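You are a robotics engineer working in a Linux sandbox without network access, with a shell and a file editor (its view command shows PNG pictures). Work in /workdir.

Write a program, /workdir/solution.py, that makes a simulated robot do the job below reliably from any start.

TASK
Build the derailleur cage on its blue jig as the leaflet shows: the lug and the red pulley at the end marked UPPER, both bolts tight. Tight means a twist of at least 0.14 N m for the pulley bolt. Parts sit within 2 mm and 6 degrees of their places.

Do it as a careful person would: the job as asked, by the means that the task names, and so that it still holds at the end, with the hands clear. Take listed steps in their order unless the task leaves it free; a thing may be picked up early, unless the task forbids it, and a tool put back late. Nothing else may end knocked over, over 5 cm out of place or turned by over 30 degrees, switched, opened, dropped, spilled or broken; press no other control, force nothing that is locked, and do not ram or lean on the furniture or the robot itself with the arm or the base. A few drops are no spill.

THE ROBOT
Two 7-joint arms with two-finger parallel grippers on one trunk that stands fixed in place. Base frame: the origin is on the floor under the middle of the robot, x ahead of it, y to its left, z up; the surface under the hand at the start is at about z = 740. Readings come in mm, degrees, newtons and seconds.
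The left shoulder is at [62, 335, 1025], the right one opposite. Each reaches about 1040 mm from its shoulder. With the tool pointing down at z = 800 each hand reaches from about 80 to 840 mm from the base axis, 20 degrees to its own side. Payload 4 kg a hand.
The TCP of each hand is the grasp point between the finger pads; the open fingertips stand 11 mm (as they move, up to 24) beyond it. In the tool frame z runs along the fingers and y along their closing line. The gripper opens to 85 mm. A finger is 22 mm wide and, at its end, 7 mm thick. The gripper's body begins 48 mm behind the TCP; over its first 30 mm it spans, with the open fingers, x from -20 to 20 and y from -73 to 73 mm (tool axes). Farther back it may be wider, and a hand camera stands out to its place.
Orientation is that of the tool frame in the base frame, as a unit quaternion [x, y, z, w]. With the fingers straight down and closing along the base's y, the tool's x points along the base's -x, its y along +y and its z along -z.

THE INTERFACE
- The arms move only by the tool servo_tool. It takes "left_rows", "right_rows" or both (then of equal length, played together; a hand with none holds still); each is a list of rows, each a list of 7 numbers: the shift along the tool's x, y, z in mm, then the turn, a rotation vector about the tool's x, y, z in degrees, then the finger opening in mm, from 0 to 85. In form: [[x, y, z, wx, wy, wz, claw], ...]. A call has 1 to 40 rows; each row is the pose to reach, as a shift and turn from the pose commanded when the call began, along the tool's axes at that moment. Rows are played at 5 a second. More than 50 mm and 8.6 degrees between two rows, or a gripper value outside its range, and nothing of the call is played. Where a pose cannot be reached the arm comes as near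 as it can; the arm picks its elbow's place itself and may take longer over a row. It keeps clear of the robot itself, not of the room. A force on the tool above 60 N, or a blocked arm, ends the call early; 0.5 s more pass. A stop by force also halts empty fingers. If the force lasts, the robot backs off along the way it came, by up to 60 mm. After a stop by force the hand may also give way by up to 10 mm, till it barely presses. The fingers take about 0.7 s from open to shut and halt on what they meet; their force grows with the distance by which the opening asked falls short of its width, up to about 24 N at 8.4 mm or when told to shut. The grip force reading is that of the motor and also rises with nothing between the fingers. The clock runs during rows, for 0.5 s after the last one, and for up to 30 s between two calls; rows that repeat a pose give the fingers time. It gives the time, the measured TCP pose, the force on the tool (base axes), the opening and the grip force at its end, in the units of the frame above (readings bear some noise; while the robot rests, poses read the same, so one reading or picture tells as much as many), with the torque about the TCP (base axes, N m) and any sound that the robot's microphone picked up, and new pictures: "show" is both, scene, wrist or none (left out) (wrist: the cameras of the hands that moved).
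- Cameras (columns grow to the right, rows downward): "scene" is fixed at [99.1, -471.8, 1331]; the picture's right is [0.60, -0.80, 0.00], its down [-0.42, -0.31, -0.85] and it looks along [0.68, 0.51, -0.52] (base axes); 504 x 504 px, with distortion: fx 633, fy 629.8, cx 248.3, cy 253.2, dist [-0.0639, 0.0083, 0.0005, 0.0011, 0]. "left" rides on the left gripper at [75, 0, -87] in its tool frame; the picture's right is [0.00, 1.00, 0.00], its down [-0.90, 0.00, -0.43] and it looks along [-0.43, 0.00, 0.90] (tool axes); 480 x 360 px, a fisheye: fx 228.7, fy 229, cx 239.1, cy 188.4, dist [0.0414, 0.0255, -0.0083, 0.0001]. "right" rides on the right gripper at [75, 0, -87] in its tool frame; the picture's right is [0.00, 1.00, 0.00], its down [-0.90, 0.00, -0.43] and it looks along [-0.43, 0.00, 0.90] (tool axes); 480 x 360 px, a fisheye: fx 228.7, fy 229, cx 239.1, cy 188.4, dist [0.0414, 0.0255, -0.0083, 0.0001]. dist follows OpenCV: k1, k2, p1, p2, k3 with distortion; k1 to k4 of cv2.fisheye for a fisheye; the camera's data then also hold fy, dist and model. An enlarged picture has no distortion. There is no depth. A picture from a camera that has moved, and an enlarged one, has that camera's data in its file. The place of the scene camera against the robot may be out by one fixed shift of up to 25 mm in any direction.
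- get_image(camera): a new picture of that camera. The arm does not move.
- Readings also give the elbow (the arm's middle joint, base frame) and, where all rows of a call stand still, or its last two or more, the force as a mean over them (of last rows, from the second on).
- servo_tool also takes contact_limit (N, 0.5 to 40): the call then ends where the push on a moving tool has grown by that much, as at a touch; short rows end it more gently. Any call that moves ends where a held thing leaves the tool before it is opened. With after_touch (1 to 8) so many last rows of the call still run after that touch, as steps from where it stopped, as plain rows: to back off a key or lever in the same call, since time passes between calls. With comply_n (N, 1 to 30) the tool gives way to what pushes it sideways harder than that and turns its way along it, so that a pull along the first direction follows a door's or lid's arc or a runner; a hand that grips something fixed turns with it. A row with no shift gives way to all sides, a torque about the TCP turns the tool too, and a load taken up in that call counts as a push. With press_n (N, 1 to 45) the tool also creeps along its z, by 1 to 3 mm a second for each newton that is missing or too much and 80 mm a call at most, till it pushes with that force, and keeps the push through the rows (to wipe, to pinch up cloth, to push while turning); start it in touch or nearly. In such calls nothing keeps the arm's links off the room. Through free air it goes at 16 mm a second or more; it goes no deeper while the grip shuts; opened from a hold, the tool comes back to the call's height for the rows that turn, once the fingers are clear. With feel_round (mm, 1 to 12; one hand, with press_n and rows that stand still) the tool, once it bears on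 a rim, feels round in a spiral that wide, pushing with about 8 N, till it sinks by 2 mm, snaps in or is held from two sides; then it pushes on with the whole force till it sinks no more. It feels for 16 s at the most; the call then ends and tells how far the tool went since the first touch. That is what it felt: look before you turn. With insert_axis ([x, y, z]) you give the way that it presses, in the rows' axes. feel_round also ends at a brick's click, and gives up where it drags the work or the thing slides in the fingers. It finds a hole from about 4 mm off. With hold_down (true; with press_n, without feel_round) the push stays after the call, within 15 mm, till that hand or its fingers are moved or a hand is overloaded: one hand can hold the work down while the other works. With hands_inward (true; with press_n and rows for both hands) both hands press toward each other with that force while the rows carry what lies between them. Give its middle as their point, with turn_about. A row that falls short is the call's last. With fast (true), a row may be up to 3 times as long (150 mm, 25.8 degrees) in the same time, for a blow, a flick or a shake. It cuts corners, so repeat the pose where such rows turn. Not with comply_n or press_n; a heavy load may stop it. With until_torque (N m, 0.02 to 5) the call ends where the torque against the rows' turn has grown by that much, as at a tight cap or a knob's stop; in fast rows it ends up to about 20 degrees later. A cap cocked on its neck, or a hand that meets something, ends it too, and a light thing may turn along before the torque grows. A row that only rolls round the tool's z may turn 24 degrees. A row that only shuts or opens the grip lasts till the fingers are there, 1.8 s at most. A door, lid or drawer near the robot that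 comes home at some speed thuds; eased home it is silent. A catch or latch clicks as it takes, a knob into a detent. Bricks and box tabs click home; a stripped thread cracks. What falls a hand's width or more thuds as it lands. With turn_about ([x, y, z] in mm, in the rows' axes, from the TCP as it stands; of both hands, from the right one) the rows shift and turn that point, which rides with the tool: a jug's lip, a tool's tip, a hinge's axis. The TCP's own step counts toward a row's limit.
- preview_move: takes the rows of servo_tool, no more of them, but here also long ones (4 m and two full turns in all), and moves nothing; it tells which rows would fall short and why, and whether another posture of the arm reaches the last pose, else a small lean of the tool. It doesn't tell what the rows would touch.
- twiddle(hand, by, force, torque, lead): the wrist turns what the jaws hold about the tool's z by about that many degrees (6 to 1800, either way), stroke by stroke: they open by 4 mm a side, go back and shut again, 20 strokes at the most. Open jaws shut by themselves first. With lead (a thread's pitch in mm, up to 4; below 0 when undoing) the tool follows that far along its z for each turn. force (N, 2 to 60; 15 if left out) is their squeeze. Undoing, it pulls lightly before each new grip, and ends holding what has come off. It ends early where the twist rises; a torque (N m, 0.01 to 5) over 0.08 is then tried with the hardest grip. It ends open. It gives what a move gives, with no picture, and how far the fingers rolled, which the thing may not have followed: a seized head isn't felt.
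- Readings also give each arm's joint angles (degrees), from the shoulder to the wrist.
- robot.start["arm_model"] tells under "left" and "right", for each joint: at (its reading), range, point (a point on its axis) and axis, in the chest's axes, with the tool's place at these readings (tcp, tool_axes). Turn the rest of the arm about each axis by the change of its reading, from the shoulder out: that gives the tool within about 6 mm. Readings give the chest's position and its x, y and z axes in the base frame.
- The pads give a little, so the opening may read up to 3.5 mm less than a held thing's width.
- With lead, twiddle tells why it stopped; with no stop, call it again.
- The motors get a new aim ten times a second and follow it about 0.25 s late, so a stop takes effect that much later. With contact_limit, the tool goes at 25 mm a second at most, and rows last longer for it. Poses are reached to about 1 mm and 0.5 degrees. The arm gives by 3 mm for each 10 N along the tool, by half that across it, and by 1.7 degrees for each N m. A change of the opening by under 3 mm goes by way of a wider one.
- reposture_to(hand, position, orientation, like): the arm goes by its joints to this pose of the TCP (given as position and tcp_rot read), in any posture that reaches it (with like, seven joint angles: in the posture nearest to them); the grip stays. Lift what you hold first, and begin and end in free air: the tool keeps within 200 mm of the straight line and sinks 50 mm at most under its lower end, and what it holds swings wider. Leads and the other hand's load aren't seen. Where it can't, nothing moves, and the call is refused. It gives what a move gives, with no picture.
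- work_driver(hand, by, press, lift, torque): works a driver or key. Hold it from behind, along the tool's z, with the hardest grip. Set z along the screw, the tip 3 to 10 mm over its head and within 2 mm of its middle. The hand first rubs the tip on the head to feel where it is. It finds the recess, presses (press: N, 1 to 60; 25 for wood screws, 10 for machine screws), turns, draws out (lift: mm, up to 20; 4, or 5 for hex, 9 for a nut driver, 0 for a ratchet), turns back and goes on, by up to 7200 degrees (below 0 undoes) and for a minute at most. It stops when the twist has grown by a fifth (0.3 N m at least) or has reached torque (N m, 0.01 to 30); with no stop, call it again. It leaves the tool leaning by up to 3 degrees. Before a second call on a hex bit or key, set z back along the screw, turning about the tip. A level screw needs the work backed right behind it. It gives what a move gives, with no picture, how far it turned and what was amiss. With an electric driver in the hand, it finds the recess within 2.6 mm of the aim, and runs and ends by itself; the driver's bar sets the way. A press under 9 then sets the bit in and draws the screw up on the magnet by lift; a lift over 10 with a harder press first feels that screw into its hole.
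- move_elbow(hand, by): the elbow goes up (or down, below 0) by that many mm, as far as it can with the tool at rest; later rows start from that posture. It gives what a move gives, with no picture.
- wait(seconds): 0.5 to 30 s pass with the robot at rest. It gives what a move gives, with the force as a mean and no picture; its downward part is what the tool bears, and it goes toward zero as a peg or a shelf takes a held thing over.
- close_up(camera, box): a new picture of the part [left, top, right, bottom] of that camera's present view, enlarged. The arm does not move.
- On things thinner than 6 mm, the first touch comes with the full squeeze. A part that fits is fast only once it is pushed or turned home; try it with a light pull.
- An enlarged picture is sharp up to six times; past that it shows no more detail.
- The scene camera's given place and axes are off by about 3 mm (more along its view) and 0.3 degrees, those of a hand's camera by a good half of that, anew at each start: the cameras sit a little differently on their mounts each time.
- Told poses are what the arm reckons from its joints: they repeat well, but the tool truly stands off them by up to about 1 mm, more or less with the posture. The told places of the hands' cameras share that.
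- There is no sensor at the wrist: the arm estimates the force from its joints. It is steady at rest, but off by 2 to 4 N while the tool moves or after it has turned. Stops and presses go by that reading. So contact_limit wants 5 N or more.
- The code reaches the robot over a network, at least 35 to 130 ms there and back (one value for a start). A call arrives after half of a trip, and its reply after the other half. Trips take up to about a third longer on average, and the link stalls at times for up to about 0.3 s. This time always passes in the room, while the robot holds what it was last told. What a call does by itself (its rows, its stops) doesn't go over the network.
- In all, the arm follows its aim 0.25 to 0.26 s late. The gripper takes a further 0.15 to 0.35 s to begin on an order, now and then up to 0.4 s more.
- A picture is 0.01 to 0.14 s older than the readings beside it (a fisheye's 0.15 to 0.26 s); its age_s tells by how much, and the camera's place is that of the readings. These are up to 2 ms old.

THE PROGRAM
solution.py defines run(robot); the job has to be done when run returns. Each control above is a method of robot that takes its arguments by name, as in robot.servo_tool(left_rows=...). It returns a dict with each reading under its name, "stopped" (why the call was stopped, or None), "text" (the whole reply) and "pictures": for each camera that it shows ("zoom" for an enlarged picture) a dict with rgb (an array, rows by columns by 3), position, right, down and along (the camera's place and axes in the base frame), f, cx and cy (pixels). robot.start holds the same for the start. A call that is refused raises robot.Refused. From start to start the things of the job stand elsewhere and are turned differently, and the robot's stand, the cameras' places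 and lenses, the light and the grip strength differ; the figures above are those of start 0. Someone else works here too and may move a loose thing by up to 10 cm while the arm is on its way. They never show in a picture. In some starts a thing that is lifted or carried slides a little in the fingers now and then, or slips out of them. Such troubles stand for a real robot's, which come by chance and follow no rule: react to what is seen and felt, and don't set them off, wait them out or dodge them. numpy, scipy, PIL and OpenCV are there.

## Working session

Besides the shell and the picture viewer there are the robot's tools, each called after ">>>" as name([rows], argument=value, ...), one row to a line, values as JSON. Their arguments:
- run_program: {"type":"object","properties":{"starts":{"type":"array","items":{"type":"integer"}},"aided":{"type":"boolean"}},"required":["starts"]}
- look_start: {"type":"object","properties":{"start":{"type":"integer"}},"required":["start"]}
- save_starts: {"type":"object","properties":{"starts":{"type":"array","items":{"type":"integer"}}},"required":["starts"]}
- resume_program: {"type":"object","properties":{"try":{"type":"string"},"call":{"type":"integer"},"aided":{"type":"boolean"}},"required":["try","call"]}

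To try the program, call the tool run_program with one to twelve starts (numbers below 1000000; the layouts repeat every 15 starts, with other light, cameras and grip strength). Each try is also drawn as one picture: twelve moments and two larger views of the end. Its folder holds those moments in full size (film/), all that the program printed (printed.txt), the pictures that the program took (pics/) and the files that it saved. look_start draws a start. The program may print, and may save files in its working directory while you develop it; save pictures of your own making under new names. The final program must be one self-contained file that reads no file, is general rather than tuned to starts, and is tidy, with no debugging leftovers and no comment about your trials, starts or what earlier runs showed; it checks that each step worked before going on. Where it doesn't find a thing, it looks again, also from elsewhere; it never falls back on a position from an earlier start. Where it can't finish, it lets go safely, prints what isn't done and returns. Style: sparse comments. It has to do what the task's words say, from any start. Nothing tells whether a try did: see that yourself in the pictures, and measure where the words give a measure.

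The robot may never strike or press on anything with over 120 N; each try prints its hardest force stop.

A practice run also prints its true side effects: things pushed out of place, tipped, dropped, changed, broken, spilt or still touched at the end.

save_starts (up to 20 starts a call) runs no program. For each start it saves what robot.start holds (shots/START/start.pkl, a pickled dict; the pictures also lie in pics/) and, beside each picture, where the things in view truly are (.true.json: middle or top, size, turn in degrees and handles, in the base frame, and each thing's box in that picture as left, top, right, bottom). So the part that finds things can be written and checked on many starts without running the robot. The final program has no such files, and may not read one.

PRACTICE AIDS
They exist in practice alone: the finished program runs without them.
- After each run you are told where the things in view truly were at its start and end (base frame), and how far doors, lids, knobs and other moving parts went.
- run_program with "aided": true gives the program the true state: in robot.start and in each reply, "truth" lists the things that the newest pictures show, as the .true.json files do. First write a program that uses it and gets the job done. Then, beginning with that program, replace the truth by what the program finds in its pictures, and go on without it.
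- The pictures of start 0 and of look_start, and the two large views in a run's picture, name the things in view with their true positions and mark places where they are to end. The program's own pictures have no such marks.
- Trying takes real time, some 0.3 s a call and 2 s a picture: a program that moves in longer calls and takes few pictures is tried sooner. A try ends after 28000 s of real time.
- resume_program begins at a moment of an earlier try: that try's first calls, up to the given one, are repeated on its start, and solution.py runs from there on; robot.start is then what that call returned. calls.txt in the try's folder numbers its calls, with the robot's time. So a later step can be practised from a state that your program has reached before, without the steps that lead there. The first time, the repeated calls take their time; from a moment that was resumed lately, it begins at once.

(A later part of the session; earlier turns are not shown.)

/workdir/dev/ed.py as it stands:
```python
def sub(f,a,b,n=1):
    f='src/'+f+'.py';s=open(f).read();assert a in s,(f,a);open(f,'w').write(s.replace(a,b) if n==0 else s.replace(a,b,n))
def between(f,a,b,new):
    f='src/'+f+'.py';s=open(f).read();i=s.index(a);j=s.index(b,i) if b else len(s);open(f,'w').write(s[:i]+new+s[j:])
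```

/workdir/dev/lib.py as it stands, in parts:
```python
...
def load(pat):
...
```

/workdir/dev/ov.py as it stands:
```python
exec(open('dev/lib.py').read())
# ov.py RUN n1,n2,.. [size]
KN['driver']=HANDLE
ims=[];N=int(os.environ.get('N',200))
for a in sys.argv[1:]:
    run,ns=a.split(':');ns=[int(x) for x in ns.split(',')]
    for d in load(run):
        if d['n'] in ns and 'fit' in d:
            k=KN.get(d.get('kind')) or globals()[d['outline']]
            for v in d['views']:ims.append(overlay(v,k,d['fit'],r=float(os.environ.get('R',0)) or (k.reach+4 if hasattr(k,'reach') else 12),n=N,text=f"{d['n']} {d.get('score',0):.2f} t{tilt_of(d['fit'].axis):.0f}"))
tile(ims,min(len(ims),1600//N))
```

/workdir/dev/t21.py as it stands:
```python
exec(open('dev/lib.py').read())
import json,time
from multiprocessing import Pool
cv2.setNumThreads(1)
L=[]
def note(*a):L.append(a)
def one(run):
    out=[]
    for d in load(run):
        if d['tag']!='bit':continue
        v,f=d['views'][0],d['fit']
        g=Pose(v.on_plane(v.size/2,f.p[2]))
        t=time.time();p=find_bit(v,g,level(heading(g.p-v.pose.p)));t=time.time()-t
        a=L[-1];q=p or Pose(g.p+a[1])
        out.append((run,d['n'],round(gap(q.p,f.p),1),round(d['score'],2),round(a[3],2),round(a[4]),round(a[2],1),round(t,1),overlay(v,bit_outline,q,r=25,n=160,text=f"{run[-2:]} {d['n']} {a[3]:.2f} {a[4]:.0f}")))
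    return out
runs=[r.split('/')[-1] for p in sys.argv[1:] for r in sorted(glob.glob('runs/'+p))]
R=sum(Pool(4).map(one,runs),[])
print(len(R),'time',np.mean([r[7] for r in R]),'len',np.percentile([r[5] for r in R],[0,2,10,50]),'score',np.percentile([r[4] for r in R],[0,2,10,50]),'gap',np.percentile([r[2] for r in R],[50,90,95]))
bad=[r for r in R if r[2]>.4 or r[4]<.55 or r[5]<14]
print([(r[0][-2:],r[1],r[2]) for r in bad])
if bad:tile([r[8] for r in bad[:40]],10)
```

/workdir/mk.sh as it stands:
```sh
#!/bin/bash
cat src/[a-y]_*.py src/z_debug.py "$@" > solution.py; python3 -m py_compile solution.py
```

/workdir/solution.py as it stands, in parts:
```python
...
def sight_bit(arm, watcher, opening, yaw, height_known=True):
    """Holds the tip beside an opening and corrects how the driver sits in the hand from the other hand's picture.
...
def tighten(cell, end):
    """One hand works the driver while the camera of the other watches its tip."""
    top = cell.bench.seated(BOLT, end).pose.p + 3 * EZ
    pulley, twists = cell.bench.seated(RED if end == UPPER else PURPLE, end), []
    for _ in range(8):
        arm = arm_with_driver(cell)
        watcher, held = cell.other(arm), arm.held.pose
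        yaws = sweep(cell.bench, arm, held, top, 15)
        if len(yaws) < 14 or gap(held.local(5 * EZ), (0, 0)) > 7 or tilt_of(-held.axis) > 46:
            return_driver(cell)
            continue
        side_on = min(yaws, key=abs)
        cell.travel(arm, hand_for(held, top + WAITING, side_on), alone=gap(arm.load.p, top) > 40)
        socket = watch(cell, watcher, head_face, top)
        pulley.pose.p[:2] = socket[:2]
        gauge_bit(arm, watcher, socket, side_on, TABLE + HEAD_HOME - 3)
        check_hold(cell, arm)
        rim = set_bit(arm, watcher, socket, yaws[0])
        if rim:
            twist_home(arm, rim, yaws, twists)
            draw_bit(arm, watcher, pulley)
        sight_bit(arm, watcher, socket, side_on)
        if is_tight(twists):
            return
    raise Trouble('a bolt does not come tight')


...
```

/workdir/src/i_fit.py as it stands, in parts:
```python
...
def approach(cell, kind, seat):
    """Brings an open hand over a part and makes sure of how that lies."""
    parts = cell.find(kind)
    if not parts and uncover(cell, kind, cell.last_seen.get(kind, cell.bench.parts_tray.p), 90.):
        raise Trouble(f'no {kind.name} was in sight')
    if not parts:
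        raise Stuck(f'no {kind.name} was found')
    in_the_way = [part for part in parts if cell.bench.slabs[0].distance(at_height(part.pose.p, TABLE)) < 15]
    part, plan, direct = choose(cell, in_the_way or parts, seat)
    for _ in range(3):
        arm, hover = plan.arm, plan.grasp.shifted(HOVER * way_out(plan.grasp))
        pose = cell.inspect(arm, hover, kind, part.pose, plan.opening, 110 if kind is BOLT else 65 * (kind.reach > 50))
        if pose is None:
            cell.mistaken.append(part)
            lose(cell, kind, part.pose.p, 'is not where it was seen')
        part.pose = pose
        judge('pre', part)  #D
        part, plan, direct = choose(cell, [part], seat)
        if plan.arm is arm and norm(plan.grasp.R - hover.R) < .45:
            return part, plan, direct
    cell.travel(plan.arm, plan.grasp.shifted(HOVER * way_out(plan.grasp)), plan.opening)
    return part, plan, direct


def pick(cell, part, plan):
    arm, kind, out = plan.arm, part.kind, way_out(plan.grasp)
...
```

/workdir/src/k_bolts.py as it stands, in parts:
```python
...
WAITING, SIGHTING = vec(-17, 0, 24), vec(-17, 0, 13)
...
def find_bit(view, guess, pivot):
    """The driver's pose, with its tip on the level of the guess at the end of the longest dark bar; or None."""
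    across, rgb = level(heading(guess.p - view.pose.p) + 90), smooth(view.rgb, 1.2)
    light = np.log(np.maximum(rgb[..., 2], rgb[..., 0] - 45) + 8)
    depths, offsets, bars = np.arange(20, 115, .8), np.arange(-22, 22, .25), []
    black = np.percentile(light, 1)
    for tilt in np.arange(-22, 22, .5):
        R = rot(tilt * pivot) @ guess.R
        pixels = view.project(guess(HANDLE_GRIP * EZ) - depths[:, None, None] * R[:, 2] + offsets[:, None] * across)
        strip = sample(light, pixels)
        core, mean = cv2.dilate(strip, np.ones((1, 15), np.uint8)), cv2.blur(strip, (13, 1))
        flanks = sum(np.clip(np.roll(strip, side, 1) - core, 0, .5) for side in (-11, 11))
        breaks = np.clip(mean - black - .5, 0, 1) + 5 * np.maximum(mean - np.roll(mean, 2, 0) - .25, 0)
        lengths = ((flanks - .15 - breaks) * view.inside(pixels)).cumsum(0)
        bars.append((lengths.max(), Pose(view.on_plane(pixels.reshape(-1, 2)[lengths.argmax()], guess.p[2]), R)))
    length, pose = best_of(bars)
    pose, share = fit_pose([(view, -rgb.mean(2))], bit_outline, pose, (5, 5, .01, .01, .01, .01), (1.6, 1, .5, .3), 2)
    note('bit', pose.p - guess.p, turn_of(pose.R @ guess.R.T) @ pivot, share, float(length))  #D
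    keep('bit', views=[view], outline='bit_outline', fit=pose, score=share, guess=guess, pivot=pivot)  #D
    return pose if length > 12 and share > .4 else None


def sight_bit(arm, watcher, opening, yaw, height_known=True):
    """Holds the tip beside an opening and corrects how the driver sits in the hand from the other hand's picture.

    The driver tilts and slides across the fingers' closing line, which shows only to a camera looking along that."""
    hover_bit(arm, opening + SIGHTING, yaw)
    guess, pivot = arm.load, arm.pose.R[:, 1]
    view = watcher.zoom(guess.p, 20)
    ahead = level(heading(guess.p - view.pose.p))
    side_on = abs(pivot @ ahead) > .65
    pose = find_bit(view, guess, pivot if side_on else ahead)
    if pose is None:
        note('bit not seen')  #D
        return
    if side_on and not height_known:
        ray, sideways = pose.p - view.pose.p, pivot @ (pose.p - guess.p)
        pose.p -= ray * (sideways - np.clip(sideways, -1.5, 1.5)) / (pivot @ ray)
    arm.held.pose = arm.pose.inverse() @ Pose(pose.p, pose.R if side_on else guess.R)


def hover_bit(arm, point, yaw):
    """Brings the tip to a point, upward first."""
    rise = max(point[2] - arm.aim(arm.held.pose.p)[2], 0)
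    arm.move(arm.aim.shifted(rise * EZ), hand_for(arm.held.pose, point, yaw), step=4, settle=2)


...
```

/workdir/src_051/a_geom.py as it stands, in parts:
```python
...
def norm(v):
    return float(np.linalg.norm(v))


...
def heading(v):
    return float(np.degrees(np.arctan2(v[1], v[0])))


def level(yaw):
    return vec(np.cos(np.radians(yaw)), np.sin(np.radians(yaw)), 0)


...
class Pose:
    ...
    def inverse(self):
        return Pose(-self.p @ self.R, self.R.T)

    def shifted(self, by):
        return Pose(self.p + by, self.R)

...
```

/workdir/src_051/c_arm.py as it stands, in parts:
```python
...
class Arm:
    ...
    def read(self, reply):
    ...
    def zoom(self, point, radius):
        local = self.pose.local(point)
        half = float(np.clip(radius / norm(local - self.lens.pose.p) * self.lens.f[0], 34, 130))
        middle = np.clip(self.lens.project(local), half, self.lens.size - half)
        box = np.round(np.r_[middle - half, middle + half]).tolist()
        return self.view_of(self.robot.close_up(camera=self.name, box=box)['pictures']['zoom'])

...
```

>>> run_program(starts=[93,94], aided=true)

```text
start 93: the program ran to its end; ended at 110 s after 50 calls; force stops 0; side effects: none; picture: runs/052_start93/film.png
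truly, at the start (base frame, mm): outer cage plate middle [651.0, 313.0, 767.0], turned -90.0 degrees; inner cage plate middle [730.0, 314.0, 761.0], turned -94.0 degrees; upper pulley middle [708.0, -15.0, 762.0], turned -90.0 degrees; pulley bush middle [660.0, -15.0, 762.0], turned -90.0 degrees; dust shield middle [626.0, 2.0, 761.0], turned -90.0 degrees; dust shield middle [626.0, -74.0, 761.0], turned -90.0 degrees; lower pulley middle [708.0, -93.0, 762.0], turned -90.0 degrees; pulley bush middle [660.0, -95.0, 762.0], turned -90.0 degrees; dust shield middle [626.0, -36.0, 761.0], turned -90.0 degrees; dust shield middle [626.0, -112.0, 761.0], turned -90.0 degrees; pulley bolt middle [840.0, 62.0, 747.0], turned -108.0 degrees; pulley bolt middle [816.0, -48.0, 747.0], turned 10.0 degrees; nineteen tooth sprocket middle [628.0, -257.0, 788.0], turned 90.0 degrees; seventeen tooth sprocket middle [683.0, -257.0, 784.0], turned 90.0 degrees; fifteen tooth sprocket middle [628.0, -372.0, 780.0], turned 90.0 degrees; twenty-five tooth sprocket middle [737.0, -257.0, 801.0], turned 90.0 degrees
truly, at the end (base frame, mm): outer cage plate middle [651.0, 313.0, 767.0], turned -90.0 degrees; inner cage plate middle [730.0, 314.0, 761.0], turned -94.0 degrees; upper pulley middle [708.0, -15.0, 762.0], turned -90.0 degrees; pulley bush middle [660.0, -15.0, 762.0], turned -90.0 degrees; dust shield middle [626.0, 2.0, 761.0], turned -90.0 degrees; dust shield middle [626.0, -74.0, 761.0], turned -90.0 degrees; lower pulley middle [708.0, -93.0, 762.0], turned -90.0 degrees; pulley bush middle [660.0, -95.0, 762.0], turned -90.0 degrees; dust shield middle [626.0, -36.0, 761.0], turned -90.0 degrees; dust shield middle [626.0, -112.0, 761.0], turned -90.0 degrees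; pulley bolt middle [840.0, 62.0, 747.0], turned -108.0 degrees; pulley bolt middle [816.0, -48.0, 747.0], turned 10.0 degrees; hex driver middle [551.0, 103.0, 753.0], turned -150.0 degrees; fifteen tooth sprocket middle [628.0, -372.0, 780.0], turned 90.0 degrees; nineteen tooth sprocket middle [628.0, -257.0, 788.0], turned 90.0 degrees; twenty-one tooth sprocket middle [683.0, -372.0, 793.0], turned 90.0 degrees
                                                                                                                                                                                                                                                                                                                                                                                                                                                                                                                                                                                                                                                                                                                                                                                                                                                                                                                                                                                                                                                                                                                                                                                                                                                                                                                                                                                                                                                                                                                                                                                                                                                                                                                                                                                                                                                                                                                                                                                                                                                           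                                                                                                                                                                                                                                                                                                                                                                                                                                                                                                                                       .

start 94: the program ran to its end; ended at 116 s after 51 calls; force stops 0; side effects: none; picture: runs/052_start94/film.png
truly, at the start (base frame, mm): outer cage plate middle [601.0, 214.0, 767.0], turned -90.0 degrees; inner cage plate middle [688.0, 215.0, 761.0], turned -94.0 degrees; upper pulley middle [658.0, -115.0, 762.0], turned -90.0 degrees; pulley bush middle [610.0, -137.0, 750.0], turned 91.0 degrees; dust shield middle [576.0, -98.0, 761.0], turned -90.0 degrees; dust shield middle [576.0, -174.0, 761.0], turned -90.0 degrees; lower pulley middle [658.0, -193.0, 762.0], turned -90.0 degrees; pulley bush middle [604.0, -172.0, 750.0], turned 116.0 degrees; dust shield middle [576.0, -136.0, 761.0], turned -90.0 degrees; dust shield middle [582.0, -246.0, 741.0], turned -91.0 degrees; pulley bolt middle [783.0, -42.0, 747.0], turned -128.0 degrees; pulley bolt middle [774.0, -109.0, 747.0], turned -40.0 degrees; nineteen tooth sprocket middle [578.0, -356.0, 788.0], turned 90.0 degrees; hex driver middle [718.0, -203.0, 815.0], turned -90.0 degrees; seventeen tooth sprocket middle [633.0, -356.0, 784.0], turned 90.0 degrees; twenty-five tooth sprocket middle [687.0, -357.0, 801.0], turned 90.0 degrees
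truly, at the end (base frame, mm): outer cage plate middle [601.0, 214.0, 767.0], turned -90.0 degrees; inner cage plate middle [688.0, 215.0, 761.0], turned -94.0 degrees; upper pulley middle [658.0, -115.0, 762.0], turned -90.0 degrees; pulley bush middle [610.0, -137.0, 750.0], turned 91.0 degrees; dust shield middle [576.0, -98.0, 761.0], turned -90.0 degrees; dust shield middle [576.0, -174.0, 761.0], turned -90.0 degrees; lower pulley middle [658.0, -193.0, 762.0], turned -90.0 degrees; pulley bush middle [604.0, -172.0, 750.0], turned 116.0 degrees; dust shield middle [576.0, -136.0, 761.0], turned -90.0 degrees; dust shield middle [582.0, -246.0, 741.0], turned -91.0 degrees; pulley bolt middle [783.0, -42.0, 747.0], turned -128.0 degrees; pulley bolt middle [774.0, -109.0, 747.0], turned -40.0 degrees; hex driver middle [472.0, 53.0, 753.0], turned -37.0 degrees; fifteen tooth sprocket middle [578.0, -472.0, 780.0], turned 90.0 degrees; nineteen tooth sprocket middle [578.0, -356.0, 788.0], turned 90.0 degrees; twenty-one tooth sprocket middle [633.0, -472.0, 793.0], turned 90.0 degrees
                                                                                                                                                                                                                                                                                                                                                                                                                                                                                                                                                                                                                                                                                                                                                                                                                                                                                                                                                                                                                                                                                                                                                                                                                                                                                                                                      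                                                                                                                                                                                                                                                                                                                                                                                                                                                                                                                                                                                                                                                                                                                                                                                                                                                                                                                                                                                                                                                                                                                                                                                                                                                            .
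```

```bash
cd /workdir; for s in 93 94; do echo "## $s"; sed 's/  */ /g' runs/052_start$s/printed.txt | cut -c1-150 | grep -v '^\. ' | grep -v 'touch$\|calibr\|purple' | head -30; done; ./mk.sh dev/none.py
```

```text
## 93
[15] driver left [-47.69 0. 81.32] -11.67 16.09
[23] measure [ 768.48 -104.19 793.5 ] [-0.38 -0.06 0. ] -0.0 [0.48] 0.63
[25] bit [-16.49 35.02 -0. ] -12.5 0.45 19.26
[28] turn [ 0.7 -1.1 13.4] [0.4 0.3 1.2] ('out', -90, 0, 760) ('hex', -120, 0, 793)
[30] bit [-1.23 -0.54 0. ] 1.0 0.84 44.44
[33] turn [ -0.2 0.7 -13.6] [0. 0.1 0.1] ('out', -90, 0, 760) ('hex', -120, 2, 779)
[35] tube end [ -0.48 0.24 -44.86] [-0.5 0.5 -1.4]
True
[37] driver left [-47.69 0. 81.32] -11.67 16.09
[43] elbow [308.1, 565.0, 1271.1] [522.4, 159.4, 849.4]
[50] seen driver [538.82 123.18 753.65] 90.19 -118.92 0.87
[50] T found driver [551.0, 103.0, 753.0] err [-1. 0.9 0.7] tilt 90 90 yaw -119 -150.0
## 94
[15] driver right [-12.53 0. 94.12] 46.3 21.72
[22] measure [ 717.69 -203.62 793.5 ] [-1.28 -1.02 0. ] -0.0 [0.78] 0.93
[24] bit [15.6 -4.86 0. ] 13.0 0.66 37.51
[27] turn [-0.3 -0.3 -0.7] [1. 0.2 1.3] ('out', -90, 0, 760) ('hex', -120, 1, 793)
[29] bit [-0.44 1.32 0. ] -1.5 0.89 36.48
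[32] turn [ -0.3 -0.1 -14.3] [ 2. -0.9 1. ] ('out', -90, 0, 760) ('hex', -120, 0, 779)
[34] tube end [ -0.45 -0.4 -44.85] [1.7 1.4 0.5]
True
[36] driver right [-12.53 0. 94.12] 46.3 21.72
[47] untwisted right [-26.3 9.8 -7.8 102.7 1.2 67.5 18.4]
[51] seen driver [458.92 34.91 753.64] 90.18 111.77 0.82
[51] T found driver [472.0, 53.0, 753.0] err [ 0.4 -0.3 0.7] tilt 90 90 yaw 112 -37.0
```

```bash
cd /workdir && R=45 N=400 python3 dev/ov.py 052_start93:25,30 052_start94:24; python3 - <<'E'
exec(open('dev/lib.py').read())
for d in load('052_start93'):
    if d['tag']=='bit':print(d['guess'].p,d['fit'].p,d['pivot'],d['views'][0].pose.p)
E
```

```text
[ 751.78 -103.76  807.42] [735.29 -68.74 807.42] [-0.66 -0.75 -0.  ] [ 769.67 -300.45 1024.35]
[ 751.23 -104.31  806.09] [ 749.99 -104.85  806.09] [-0.66 -0.75 -0.  ] [ 769.64 -300.47 1024.32]
```

View /workdir/pics/a.png

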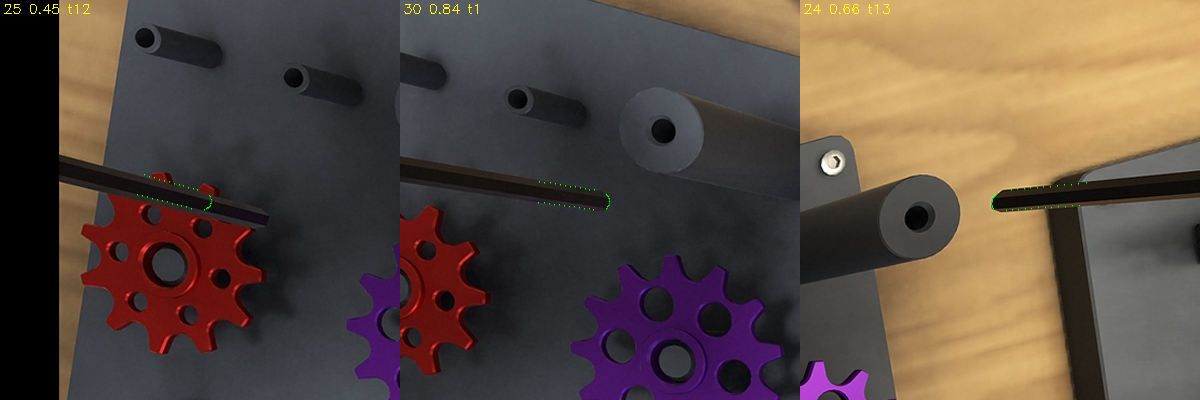

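```bash
cd /workdir && python3 - <<'E'
exec(open('dev/ed.py').read())
sub('k_bolts','rgb[..., 0] - 45) + 8)','rgb[..., 0] - rgb[..., 1]) + 8)')
between('k_bolts','''    hover_bit(arm, opening + SIGHTING, yaw)''','def hover_bit','''    for _ in range(3):
        hover_bit(arm, opening + SIGHTING, yaw)
        guess, pivot = arm.load, arm.pose.R[:, 1]
        view = watcher.zoom(guess.p, 20)
        ahead = level(heading(guess.p - view.pose.p))
        side_on = abs(pivot @ ahead) > .65
        pose = find_bit(view, guess, pivot if side_on else ahead) or guess
        if side_on and not height_known:
            ray, sideways = pose.p - view.pose.p, pivot @ (pose.p - guess.p)
            pose = pose.shifted(-ray * (sideways - np.clip(sideways, -1.5, 1.5)) / (pivot @ ray))
        arm.held.pose = arm.pose.inverse() @ Pose(pose.p, pose.R if side_on else guess.R)
        if norm(pose.p - guess.p) < 6:
            return


''')
E
python3 dev/t21.py '048_*' '049_*' '051_*' '052_*'
```

```text
202 time 0.4717821782178218 len [25.   33.02 40.   46.  ] score [0.45 0.63 0.76 0.95] gap [0.   2.99 7.56]
[('72', 418, 3.3), ('72', 486, 6.1), ('72', 508, 4.9), ('72', 513, 5.1), ('72', 582, 4.2), ('72', 587, 9.4), ('72', 628, 6.6), ('74', 760, 7.6), ('76', 744, 6.5), ('81', 515, 8.3), ('88', 440, 9.2), ('89', 565, 7.9), ('90', 603, 6.2), ('91', 502, 11.7), ('92', 466, 9.2), ('92', 511, 3.4), ('93', 421, 12.6), ('94', 620, 6.8), ('95', 589, 8.1), ('99', 445, 11.7), ('93', 25, 11.3)]
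```

View /workdir/pics/a.png

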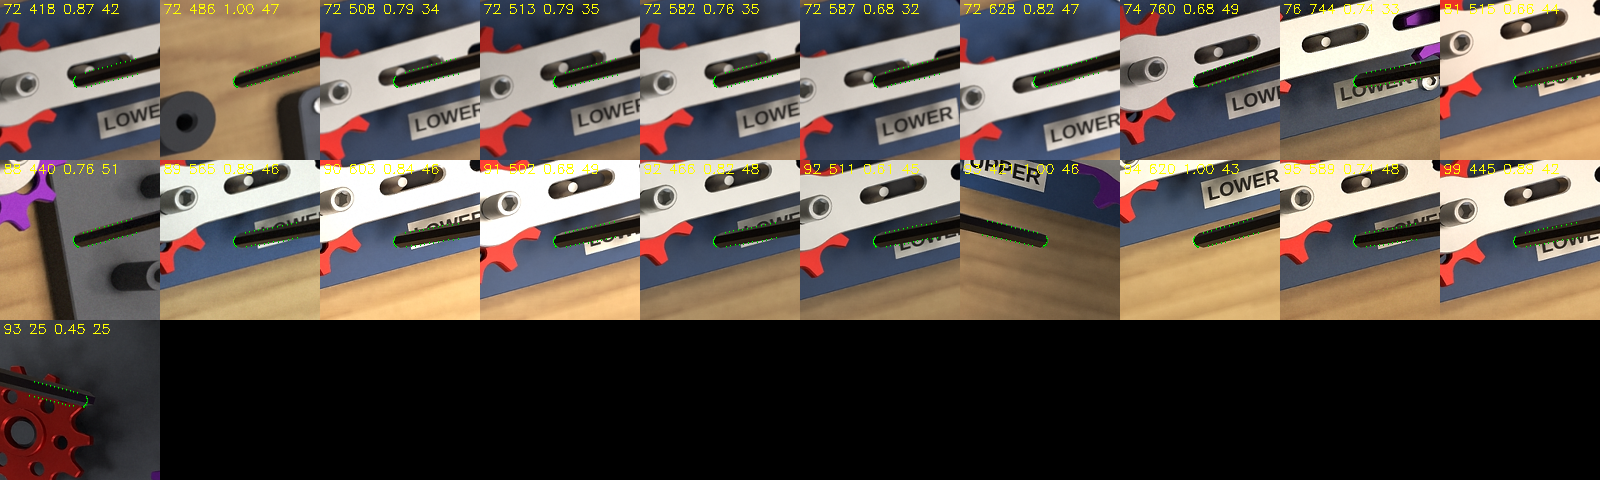

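```bash
cd /workdir && python3 - <<'E'
exec(open('dev/ed.py').read())
sub('k_bolts','sight_bit(arm, watcher, socket, side_on)\n','sight_bit(arm, watcher, socket, side_on, height_known=False)\n')
E
./mk.sh dev/none.py && grep -n "class Pose" -A45 src/a_geom.py | grep -n "__len__\|__bool__"; python3 -m pyflakes solution.py 2>&1 | head; cp -r src src_053
```

```text
python3.13: No module named pyflakes
```

>>> run_program(starts=[100,101,103,105,106,107,108,109,110,112,113,123])

```text
start 100: the program ran to its end; ended at 967 s after 497 calls; force stops 0; side effects: none; picture: runs/053_start100/film.png
truly, at the start (base frame, mm): outer cage plate middle [601.0, 314.0, 767.0], turned -90.0 degrees; inner cage plate middle [698.0, 314.0, 761.0], turned -87.0 degrees; upper pulley middle [658.0, -15.0, 762.0], turned -90.0 degrees; pulley bush middle [610.0, -15.0, 762.0], turned -90.0 degrees; dust shield middle [576.0, 2.0, 761.0], turned -90.0 degrees; dust shield middle [576.0, -74.0, 761.0], turned -90.0 degrees; lower pulley middle [658.0, -93.0, 762.0], turned -90.0 degrees; pulley bush middle [610.0, -95.0, 762.0], turned -90.0 degrees; dust shield middle [576.0, -36.0, 761.0], turned -90.0 degrees; dust shield middle [576.0, -112.0, 761.0], turned -89.0 degrees; pulley bolt middle [740.0, 66.0, 747.0], turned -81.0 degrees; pulley bolt middle [759.0, -34.0, 747.0], turned -26.0 degrees; nineteen tooth sprocket middle [578.0, -256.0, 788.0], turned 90.0 degrees; hex driver middle [718.0, -103.0, 815.0], turned -90.0 degrees; seventeen tooth sprocket middle [633.0, -256.0, 784.0], turned 90.0 degrees; twenty-five tooth sprocket middle [687.0, -257.0, 801.0], turned 90.0 degrees
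truly, at the end (base frame, mm): outer cage plate middle [641.0, 135.0, 781.0], turned -91.0 degrees; inner cage plate middle [638.0, 130.0, 787.0], turned -90.0 degrees; upper pulley middle [638.0, 176.0, 781.0], turned -17.0 degrees; dust shield middle [638.0, 176.0, 778.0], turned -75.0 degrees; dust shield middle [638.0, 176.0, 785.0], turned -60.0 degrees; lower pulley middle [637.0, 84.0, 781.0], turned -70.0 degrees; pulley bush middle [637.0, 84.0, 781.0], turned -91.0 degrees; dust shield middle [637.0, 84.0, 778.0], turned -91.0 degrees; dust shield middle [637.0, 84.0, 785.0], turned -75.0 degrees; pulley bolt middle [638.0, 176.0, 787.0], turned -82.0 degrees; pulley bolt middle [637.0, 84.0, 787.0], turned -43.0 degrees; fifteen tooth sprocket middle [578.0, -372.0, 780.0], turned 90.0 degrees; nineteen tooth sprocket middle [578.0, -256.0, 788.0], turned 90.0 degrees; twenty-one tooth sprocket middle [633.0, -372.0, 793.0], turned 90.0 degrees; seventeen tooth sprocket middle [633.0, -256.0, 784.0], turned 90.0 degrees; twenty-three tooth sprocket middle [688.0, -372.0, 797.0], turned 90.0 degrees
                                                                                                                                                                                                                                                                                                                                                                                                                                                                                                                                                                                                                                                                                                                                                                                                                                                                                                                                                                                                                                                                                                                                                                                                                                                                                                                    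                                                                                                                                                                                                                                                                                                                                                                                                                                                                                                                                                                                                                                                                                                                                                                                                                                                                                                                                                                                                                                                                                                                                                                                                                                                                              .

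start 101: the program ran to its end; ended at 1090 s after 549 calls; force stops 0; side effects: none; picture: runs/053_start101/film.png
truly, at the start (base frame, mm): outer cage plate middle [601.0, 213.0, 767.0], turned -90.0 degrees; inner cage plate middle [679.0, 216.0, 761.0], turned -97.0 degrees; upper pulley middle [658.0, -115.0, 762.0], turned -90.0 degrees; pulley bush middle [609.0, -130.0, 750.0], turned -88.0 degrees; dust shield middle [576.0, -98.0, 761.0], turned -90.0 degrees; dust shield middle [576.0, -174.0, 761.0], turned -90.0 degrees; lower pulley middle [658.0, -193.0, 762.0], turned -90.0 degrees; pulley bush middle [709.0, -159.0, 750.0], turned -68.0 degrees; dust shield middle [576.0, -136.0, 761.0], turned -90.0 degrees; dust shield middle [576.0, -212.0, 761.0], turned -90.0 degrees; pulley bolt middle [725.0, -73.0, 747.0], turned -72.0 degrees; pulley bolt middle [798.0, -165.0, 747.0], turned 172.0 degrees; nineteen tooth sprocket middle [578.0, -357.0, 788.0], turned 90.0 degrees; hex driver middle [718.0, -203.0, 815.0], turned -90.0 degrees; seventeen tooth sprocket middle [633.0, -357.0, 784.0], turned 90.0 degrees; twenty-five tooth sprocket middle [687.0, -357.0, 801.0], turned 90.0 degrees
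truly, at the end (base frame, mm): outer cage plate middle [641.0, 35.0, 781.0], turned -90.0 degrees; inner cage plate middle [638.0, 30.0, 787.0], turned -91.0 degrees; upper pulley middle [639.0, 76.0, 781.0], turned -66.0 degrees; dust shield middle [638.0, 76.0, 785.0], turned -91.0 degrees; dust shield middle [638.0, -16.0, 778.0], turned -73.0 degrees; lower pulley middle [638.0, -16.0, 781.0], turned 27.0 degrees; pulley bush middle [638.0, -16.0, 781.0], turned -22.0 degrees; dust shield middle [637.0, -16.0, 785.0], turned -74.0 degrees; dust shield middle [638.0, 76.0, 778.0], turned -72.0 degrees; pulley bolt middle [637.0, -16.0, 787.0], turned -106.0 degrees; pulley bolt middle [638.0, 76.0, 787.0], turned -112.0 degrees; fifteen tooth sprocket middle [578.0, -472.0, 780.0], turned 90.0 degrees; nineteen tooth sprocket middle [578.0, -357.0, 788.0], turned 90.0 degrees; twenty-one tooth sprocket middle [633.0, -472.0, 793.0], turned 90.0 degrees; seventeen tooth sprocket middle [633.0, -357.0, 784.0], turned 90.0 degrees; twenty-three tooth sprocket middle [688.0, -472.0, 797.0], turned 90.0 degrees
                                                                                                                                                                                                                                                                                                                                                                                                                                                                                                                                                                                                                                                                                                                                                                                                                                                                                                                                                                                                                                                                                                                                                                                                                                                                                                                    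                                                                                                                                                                                                                                                                                                                                                                                                                                                                                                                                                                                                                                                                                                                                                                                                                                                                                                                                                                                                                                                                                                                                                                                                                                                                              .

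start 103: the program ran to its end; ended at 828 s after 417 calls; force stops 2, the hardest at 63 N; side effects: none; picture: runs/053_start103/film.png
truly, at the start (base frame, mm): outer cage plate middle [651.0, 263.0, 767.0], turned -90.0 degrees; inner cage plate middle [721.0, 266.0, 757.0], turned -90.0 degrees; upper pulley middle [708.0, -65.0, 762.0], turned -90.0 degrees; pulley bush middle [660.0, -65.0, 762.0], turned -90.0 degrees; dust shield middle [626.0, -48.0, 761.0], turned -90.0 degrees; dust shield middle [626.0, -124.0, 761.0], turned -88.0 degrees; lower pulley middle [708.0, -143.0, 762.0], turned -90.0 degrees; pulley bush middle [660.0, -145.0, 762.0], turned -90.0 degrees; dust shield middle [626.0, -86.0, 761.0], turned -90.0 degrees; dust shield middle [626.0, -162.0, 761.0], turned -86.0 degrees; pulley bolt middle [759.0, 62.0, 747.0], turned 125.0 degrees; pulley bolt middle [766.0, -2.0, 747.0], turned -118.0 degrees; nineteen tooth sprocket middle [628.0, -307.0, 788.0], turned 90.0 degrees; hex driver middle [768.0, -153.0, 815.0], turned -90.0 degrees; seventeen tooth sprocket middle [683.0, -307.0, 784.0], turned 90.0 degrees; twenty-five tooth sprocket middle [737.0, -307.0, 801.0], turned 90.0 degrees
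truly, at the end (base frame, mm): outer cage plate middle [691.0, 84.0, 781.0], turned -90.0 degrees; inner cage plate middle [688.0, 80.0, 787.0], turned -90.0 degrees; upper pulley middle [688.0, 126.0, 781.0], turned -146.0 degrees; pulley bush middle [688.0, 126.0, 781.0], turned -73.0 degrees; dust shield middle [688.0, 126.0, 778.0], turned -70.0 degrees; dust shield middle [688.0, 126.0, 785.0], turned -57.0 degrees; lower pulley middle [688.0, 34.0, 781.0], turned -68.0 degrees; pulley bush middle [688.0, 34.0, 781.0], turned -87.0 degrees; dust shield middle [688.0, 34.0, 778.0], turned -87.0 degrees; dust shield middle [688.0, 34.0, 785.0], turned -65.0 degrees; pulley bolt middle [688.0, 126.0, 787.0], turned 141.0 degrees; pulley bolt middle [688.0, 34.0, 787.0], turned -102.0 degrees; fifteen tooth sprocket middle [628.0, -422.0, 780.0], turned 90.0 degrees; nineteen tooth sprocket middle [628.0, -307.0, 788.0], turned 90.0 degrees; twenty-one tooth sprocket middle [683.0, -422.0, 793.0], turned 90.0 degrees; seventeen tooth sprocket middle [683.0, -307.0, 784.0], turned 90.0 degrees
                                                                                                                                                                                                                                                                                                                                                                                                                                                                                                                                                                                                                                                                                                                                                                                                                                                                                                                                                                                                                                                                                                                                                                                                                                                                                                                                    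                                                                                                                                                                                                                                                                                                                                                                                                                                                                                                                                                                                                                                                                                                                                                                                                                                                                                                                                                                                                                                                                                                                                                                                                                                                              .

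start 105: the program ran to its end; ended at 1075 s after 539 calls; force stops 0; side effects: none; picture: runs/053_start105/film.png
truly, at the start (base frame, mm): outer cage plate middle [651.0, 164.0, 767.0], turned -90.0 degrees; inner cage plate middle [739.0, 167.0, 761.0], turned -95.0 degrees; upper pulley middle [708.0, -165.0, 762.0], turned -90.0 degrees; pulley bush middle [660.0, -165.0, 762.0], turned -90.0 degrees; dust shield middle [626.0, -148.0, 761.0], turned -90.0 degrees; dust shield middle [626.0, -224.0, 761.0], turned -90.0 degrees; lower pulley middle [708.0, -243.0, 762.0], turned -90.0 degrees; pulley bush middle [662.0, -192.0, 750.0], turned -94.0 degrees; dust shield middle [626.0, -186.0, 761.0], turned -90.0 degrees; dust shield middle [626.0, -262.0, 761.0], turned -90.0 degrees; pulley bolt middle [808.0, -134.0, 747.0], turned -80.0 degrees; pulley bolt middle [791.0, -205.0, 755.0], turned -70.0 degrees; nineteen tooth sprocket middle [628.0, -406.0, 788.0], turned 90.0 degrees; hex driver middle [768.0, -253.0, 815.0], turned -90.0 degrees; seventeen tooth sprocket middle [683.0, -406.0, 784.0], turned 90.0 degrees; twenty-five tooth sprocket middle [737.0, -407.0, 801.0], turned 90.0 degrees
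truly, at the end (base frame, mm): outer cage plate middle [691.0, -15.0, 781.0], turned -91.0 degrees; inner cage plate middle [688.0, -20.0, 787.0], turned -90.0 degrees; upper pulley middle [689.0, 27.0, 781.0], turned -50.0 degrees; pulley bush middle [689.0, 27.0, 781.0], turned -76.0 degrees; dust shield middle [689.0, 27.0, 778.0], turned -76.0 degrees; dust shield middle [689.0, 27.0, 785.0], turned -76.0 degrees; lower pulley middle [687.0, -66.0, 781.0], turned 14.0 degrees; pulley bush middle [687.0, -65.0, 781.0], turned -111.0 degrees; dust shield middle [687.0, -66.0, 785.0], turned -74.0 degrees; dust shield middle [687.0, -66.0, 778.0], turned -60.0 degrees; pulley bolt middle [689.0, 26.0, 787.0], turned -66.0 degrees; pulley bolt middle [687.0, -66.0, 787.0], turned 121.0 degrees; fifteen tooth sprocket middle [628.0, -522.0, 780.0], turned 90.0 degrees; nineteen tooth sprocket middle [628.0, -406.0, 788.0], turned 90.0 degrees; twenty-one tooth sprocket middle [683.0, -522.0, 793.0], turned 90.0 degrees; seventeen tooth sprocket middle [683.0, -406.0, 784.0], turned 90.0 degrees
                                                                                                                                                                                                                                                                                                                                                                                                                                                                                                                                                                                                                                                                                                                                                                                                                                                                                                                                                                                                                                                                                                                                                                                                                                                                                                                                    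                                                                                                                                                                                                                                                                                                                                                                                                                                                                                                                                                                                                                                                                                                                                                                                                                                                                                                                                                                                                                                                                                                                                                                                                                                                              .

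start 106: the program ran to its end; ended at 1040 s after 522 calls; force stops 0; side effects: none; picture: runs/053_start106/film.png
truly, at the start (base frame, mm): outer cage plate middle [551.0, 214.0, 767.0], turned -90.0 degrees; inner cage plate middle [619.0, 219.0, 756.0], turned -90.0 degrees; upper pulley middle [608.0, -115.0, 762.0], turned -90.0 degrees; pulley bush middle [560.0, -115.0, 762.0], turned -90.0 degrees; dust shield middle [526.0, -98.0, 761.0], turned -90.0 degrees; dust shield middle [526.0, -174.0, 761.0], turned -90.0 degrees; lower pulley middle [608.0, -193.0, 762.0], turned -90.0 degrees; pulley bush middle [560.0, -195.0, 762.0], turned -90.0 degrees; dust shield middle [526.0, -136.0, 761.0], turned -90.0 degrees; dust shield middle [527.0, -225.0, 755.0], turned -94.0 degrees; pulley bolt middle [764.0, -131.0, 747.0], turned 150.0 degrees; hex driver middle [668.0, -203.0, 815.0], turned -90.0 degrees; nineteen tooth sprocket middle [528.0, -356.0, 788.0], turned 90.0 degrees; seventeen tooth sprocket middle [583.0, -356.0, 784.0], turned 90.0 degrees; twenty-five tooth sprocket middle [637.0, -357.0, 801.0], turned 90.0 degrees; fifteen tooth sprocket middle [528.0, -472.0, 780.0], turned 90.0 degrees
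truly, at the end (base frame, mm): outer cage plate middle [591.0, 35.0, 781.0], turned -91.0 degrees; inner cage plate middle [588.0, 31.0, 787.0], turned -91.0 degrees; upper pulley middle [589.0, 76.0, 781.0], turned -70.0 degrees; pulley bush middle [589.0, 76.0, 781.0], turned -78.0 degrees; dust shield middle [589.0, 76.0, 778.0], turned -78.0 degrees; dust shield middle [587.0, -16.0, 778.0], turned -76.0 degrees; lower pulley middle [587.0, -16.0, 781.0], turned 26.0 degrees; pulley bush middle [587.0, -16.0, 781.0], turned -91.0 degrees; dust shield middle [589.0, 76.0, 785.0], turned -78.0 degrees; pulley bolt middle [589.0, 76.0, 787.0], turned -64.0 degrees; pulley bolt middle [587.0, -16.0, 787.0], turned 164.0 degrees; fifteen tooth sprocket middle [528.0, -472.0, 780.0], turned 90.0 degrees; nineteen tooth sprocket middle [528.0, -356.0, 788.0], turned 90.0 degrees; twenty-one tooth sprocket middle [583.0, -472.0, 793.0], turned 90.0 degrees; seventeen tooth sprocket middle [583.0, -356.0, 784.0], turned 90.0 degrees; twenty-three tooth sprocket middle [638.0, -472.0, 797.0], turned 90.0 degrees
                                                                                                                                                                                                                                                                                                                                                                                                                                                                                                                                                                                                                                                                                                                                                                                                                                                                                                                                                                                                                                                                                                                                                                                                                                                                                                                       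                                                                                                                                                                                                                                                                                                                                                                                                                                                                                                                                                                                                                                                                                                                                                                                                                                                                                                                                                                                                                                                                                                                                                                                                                                                                           .

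start 107: the program ran to its end; ended at 1044 s after 517 calls; force stops 0; side effects: none; picture: runs/053_start107/film.png
truly, at the start (base frame, mm): outer cage plate middle [551.0, 164.0, 767.0], turned -90.0 degrees; inner cage plate middle [668.0, 163.0, 756.0], turned -90.0 degrees; upper pulley middle [608.0, -165.0, 762.0], turned -90.0 degrees; pulley bush middle [562.0, -177.0, 750.0], turned -92.0 degrees; dust shield middle [526.0, -148.0, 761.0], turned -90.0 degrees; dust shield middle [526.0, -224.0, 761.0], turned -90.0 degrees; lower pulley middle [608.0, -243.0, 762.0], turned -90.0 degrees; pulley bush middle [560.0, -245.0, 762.0], turned -90.0 degrees; dust shield middle [526.0, -186.0, 761.0], turned -90.0 degrees; dust shield middle [526.0, -262.0, 761.0], turned -90.0 degrees; pulley bolt middle [718.0, -55.0, 747.0], turned -84.0 degrees; pulley bolt middle [762.0, -202.0, 747.0], turned 124.0 degrees; hex driver middle [668.0, -253.0, 815.0], turned -90.0 degrees; nineteen tooth sprocket middle [528.0, -406.0, 788.0], turned 90.0 degrees; seventeen tooth sprocket middle [583.0, -406.0, 784.0], turned 90.0 degrees; twenty-five tooth sprocket middle [637.0, -407.0, 801.0], turned 90.0 degrees
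truly, at the end (base frame, mm): outer cage plate middle [591.0, -15.0, 781.0], turned -89.0 degrees; inner cage plate middle [589.0, -20.0, 787.0], turned 91.0 degrees; upper pulley middle [588.0, 26.0, 781.0], turned -65.0 degrees; dust shield middle [589.0, -66.0, 785.0], turned -73.0 degrees; dust shield middle [589.0, -66.0, 778.0], turned -71.0 degrees; lower pulley middle [589.0, -66.0, 781.0], turned 28.0 degrees; pulley bush middle [588.0, 26.0, 781.0], turned -91.0 degrees; dust shield middle [588.0, 26.0, 785.0], turned -73.0 degrees; dust shield middle [588.0, 26.0, 778.0], turned -73.0 degrees; pulley bolt middle [588.0, 26.0, 787.0], turned -83.0 degrees; pulley bolt middle [589.0, -66.0, 787.0], turned -144.0 degrees; fifteen tooth sprocket middle [528.0, -522.0, 780.0], turned 90.0 degrees; nineteen tooth sprocket middle [528.0, -406.0, 788.0], turned 90.0 degrees; twenty-one tooth sprocket middle [583.0, -522.0, 793.0], turned 90.0 degrees; seventeen tooth sprocket middle [583.0, -406.0, 784.0], turned 90.0 degrees; twenty-three tooth sprocket middle [638.0, -522.0, 797.0], turned 90.0 degrees
                                                                                                                                                                                                                                                                                                                                                                                                                                                                                                                                                                                                                                                                                                                                                                                                                                                                                                                                                                                                                                                                                                                                                                                                                                                                                                                     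                                                                                                                                                                                                                                                                                                                                                                                                                                                                                                                                                                                                                                                                                                                                                                                                                                                                                                                                                                                                                                                                                                                                                                                                                                                                             .

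start 108: the program ran to its end; ended at 1013 s after 550 calls; force stops 0; side effects: none; picture: runs/053_start108/film.png
truly, at the start (base frame, mm): outer cage plate middle [651.0, 313.0, 767.0], turned -90.0 degrees; inner cage plate middle [730.0, 314.0, 761.0], turned -94.0 degrees; upper pulley middle [708.0, -15.0, 762.0], turned -90.0 degrees; pulley bush middle [660.0, -15.0, 762.0], turned -90.0 degrees; dust shield middle [626.0, 2.0, 761.0], turned -90.0 degrees; dust shield middle [626.0, -74.0, 761.0], turned -90.0 degrees; lower pulley middle [708.0, -93.0, 762.0], turned -90.0 degrees; pulley bush middle [660.0, -95.0, 762.0], turned -90.0 degrees; dust shield middle [626.0, -36.0, 761.0], turned -90.0 degrees; dust shield middle [626.0, -112.0, 761.0], turned -90.0 degrees; pulley bolt middle [840.0, 62.0, 747.0], turned -108.0 degrees; pulley bolt middle [816.0, -48.0, 747.0], turned 10.0 degrees; nineteen tooth sprocket middle [628.0, -257.0, 788.0], turned 90.0 degrees; seventeen tooth sprocket middle [683.0, -257.0, 784.0], turned 90.0 degrees; hex driver middle [768.0, -103.0, 815.0], turned -90.0 degrees; twenty-five tooth sprocket middle [737.0, -257.0, 801.0], turned 90.0 degrees
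truly, at the end (base frame, mm): outer cage plate middle [691.0, 134.0, 781.0], turned -91.0 degrees; inner cage plate middle [688.0, 130.0, 787.0], turned 89.0 degrees; upper pulley middle [689.0, 176.0, 781.0], turned -18.0 degrees; pulley bush middle [689.0, 176.0, 781.0], turned -76.0 degrees; dust shield middle [689.0, 176.0, 778.0], turned -76.0 degrees; dust shield middle [689.0, 176.0, 785.0], turned -76.0 degrees; lower pulley middle [688.0, 84.0, 781.0], turned -69.0 degrees; pulley bush middle [687.0, 84.0, 781.0], turned -77.0 degrees; dust shield middle [687.0, 84.0, 778.0], turned -77.0 degrees; dust shield middle [687.0, 84.0, 785.0], turned -60.0 degrees; pulley bolt middle [689.0, 176.0, 787.0], turned -92.0 degrees; pulley bolt middle [687.0, 84.0, 787.0], turned 54.0 degrees; fifteen tooth sprocket middle [628.0, -372.0, 780.0], turned 90.0 degrees; nineteen tooth sprocket middle [628.0, -257.0, 788.0], turned 90.0 degrees; twenty-one tooth sprocket middle [683.0, -372.0, 793.0], turned 90.0 degrees; seventeen tooth sprocket middle [683.0, -257.0, 784.0], turned 90.0 degrees
                                                                                                                                                                                                                                                                                                                                                                                                                                                                                                                                                                                                                                                                                                                                                                                                                                                                                                                                                                                                                                                                                                                                                                                                                                                                                                                                      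                                                                                                                                                                                                                                                                                                                                                                                                                                                                                                                                                                                                                                                                                                                                                                                                                                                                                                                                                                                                                                                                                                                                                                                                                                                            .

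start 109: the program ran to its end; ended at 1313 s after 676 calls; force stops 0; side effects: none; picture: runs/053_start109/film.png
truly, at the start (base frame, mm): outer cage plate middle [601.0, 214.0, 767.0], turned -90.0 degrees; inner cage plate middle [688.0, 215.0, 761.0], turned -94.0 degrees; upper pulley middle [658.0, -115.0, 762.0], turned -90.0 degrees; pulley bush middle [610.0, -137.0, 750.0], turned 91.0 degrees; dust shield middle [576.0, -98.0, 761.0], turned -90.0 degrees; dust shield middle [576.0, -174.0, 761.0], turned -90.0 degrees; lower pulley middle [658.0, -193.0, 762.0], turned -90.0 degrees; pulley bush middle [604.0, -172.0, 750.0], turned 116.0 degrees; dust shield middle [576.0, -136.0, 761.0], turned -90.0 degrees; dust shield middle [582.0, -246.0, 741.0], turned -91.0 degrees; pulley bolt middle [783.0, -42.0, 747.0], turned -128.0 degrees; pulley bolt middle [774.0, -109.0, 747.0], turned -40.0 degrees; nineteen tooth sprocket middle [578.0, -356.0, 788.0], turned 90.0 degrees; hex driver middle [718.0, -203.0, 815.0], turned -90.0 degrees; seventeen tooth sprocket middle [633.0, -356.0, 784.0], turned 90.0 degrees; twenty-five tooth sprocket middle [687.0, -357.0, 801.0], turned 90.0 degrees
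truly, at the end (base frame, mm): outer cage plate middle [641.0, 35.0, 781.0], turned -89.0 degrees; inner cage plate middle [638.0, 31.0, 787.0], turned -89.0 degrees; upper pulley middle [637.0, 77.0, 781.0], turned -62.0 degrees; pulley bush middle [638.0, -15.0, 781.0], turned -179.0 degrees; dust shield middle [638.0, -15.0, 778.0], turned -89.0 degrees; dust shield middle [637.0, 77.0, 778.0], turned -71.0 degrees; lower pulley middle [638.0, -15.0, 781.0], turned 30.0 degrees; pulley bush middle [637.0, 77.0, 781.0], turned 88.0 degrees; dust shield middle [637.0, 76.0, 785.0], turned -74.0 degrees; dust shield middle [638.0, -15.0, 785.0], turned -15.0 degrees; pulley bolt middle [637.0, 76.0, 787.0], turned -128.0 degrees; pulley bolt middle [638.0, -16.0, 787.0], turned -41.0 degrees; fifteen tooth sprocket middle [578.0, -472.0, 780.0], turned 90.0 degrees; nineteen tooth sprocket middle [578.0, -356.0, 788.0], turned 90.0 degrees; twenty-one tooth sprocket middle [633.0, -472.0, 793.0], turned 90.0 degrees; seventeen tooth sprocket middle [633.0, -356.0, 784.0], turned 90.0 degrees
                                                                                                                                                                                                                                                                                                                                                                                                                                                                                                                                                                                                                                                                                                                                                                                                                                                                                                                                                                                                                                                                                                                                                                                                                                                                                                                                      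                                                                                                                                                                                                                                                                                                                                                                                                                                                                                                                                                                                                                                                                                                                                                                                                                                                                                                                                                                                                                                                                                                                                                                                                                                                            .

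start 110: the program ran to its end; ended at 1086 s after 522 calls; force stops 0; side effects: none; picture: runs/053_start110/film.png
truly, at the start (base frame, mm): outer cage plate middle [601.0, 214.0, 767.0], turned -90.0 degrees; inner cage plate middle [709.0, 219.0, 761.0], turned -91.0 degrees; upper pulley middle [658.0, -115.0, 762.0], turned -90.0 degrees; pulley bush middle [611.0, -127.0, 750.0], turned -92.0 degrees; dust shield middle [576.0, -98.0, 761.0], turned -90.0 degrees; dust shield middle [576.0, -174.0, 761.0], turned -90.0 degrees; lower pulley middle [658.0, -193.0, 762.0], turned -90.0 degrees; pulley bush middle [608.0, -161.0, 750.0], turned -88.0 degrees; dust shield middle [576.0, -136.0, 761.0], turned -94.0 degrees; dust shield middle [607.0, -218.0, 749.0], turned -87.0 degrees; pulley bolt middle [802.0, -32.0, 747.0], turned 22.0 degrees; pulley bolt middle [809.0, -121.0, 747.0], turned 97.0 degrees; nineteen tooth sprocket middle [578.0, -356.0, 788.0], turned 90.0 degrees; seventeen tooth sprocket middle [633.0, -356.0, 784.0], turned 90.0 degrees; hex driver middle [718.0, -203.0, 815.0], turned -90.0 degrees; twenty-five tooth sprocket middle [687.0, -357.0, 801.0], turned 90.0 degrees
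truly, at the end (base frame, mm): outer cage plate middle [641.0, 34.0, 781.0], turned -91.0 degrees; inner cage plate middle [638.0, 30.0, 787.0], turned -90.0 degrees; upper pulley middle [639.0, 76.0, 781.0], turned -66.0 degrees; dust shield middle [638.0, -16.0, 778.0], turned -91.0 degrees; dust shield middle [639.0, 76.0, 778.0], turned -73.0 degrees; lower pulley middle [638.0, -16.0, 781.0], turned 28.0 degrees; pulley bush middle [639.0, 76.0, 781.0], turned -73.0 degrees; dust shield middle [639.0, 76.0, 785.0], turned -73.0 degrees; dust shield middle [638.0, -16.0, 785.0], turned -9.0 degrees; pulley bolt middle [639.0, 76.0, 787.0], turned 7.0 degrees; pulley bolt middle [638.0, -16.0, 787.0], turned 128.0 degrees; fifteen tooth sprocket middle [578.0, -472.0, 780.0], turned 90.0 degrees; nineteen tooth sprocket middle [578.0, -356.0, 788.0], turned 90.0 degrees; twenty-one tooth sprocket middle [633.0, -472.0, 793.0], turned 90.0 degrees; seventeen tooth sprocket middle [633.0, -356.0, 784.0], turned 90.0 degrees; twenty-three tooth sprocket middle [688.0, -472.0, 797.0], turned 90.0 degrees
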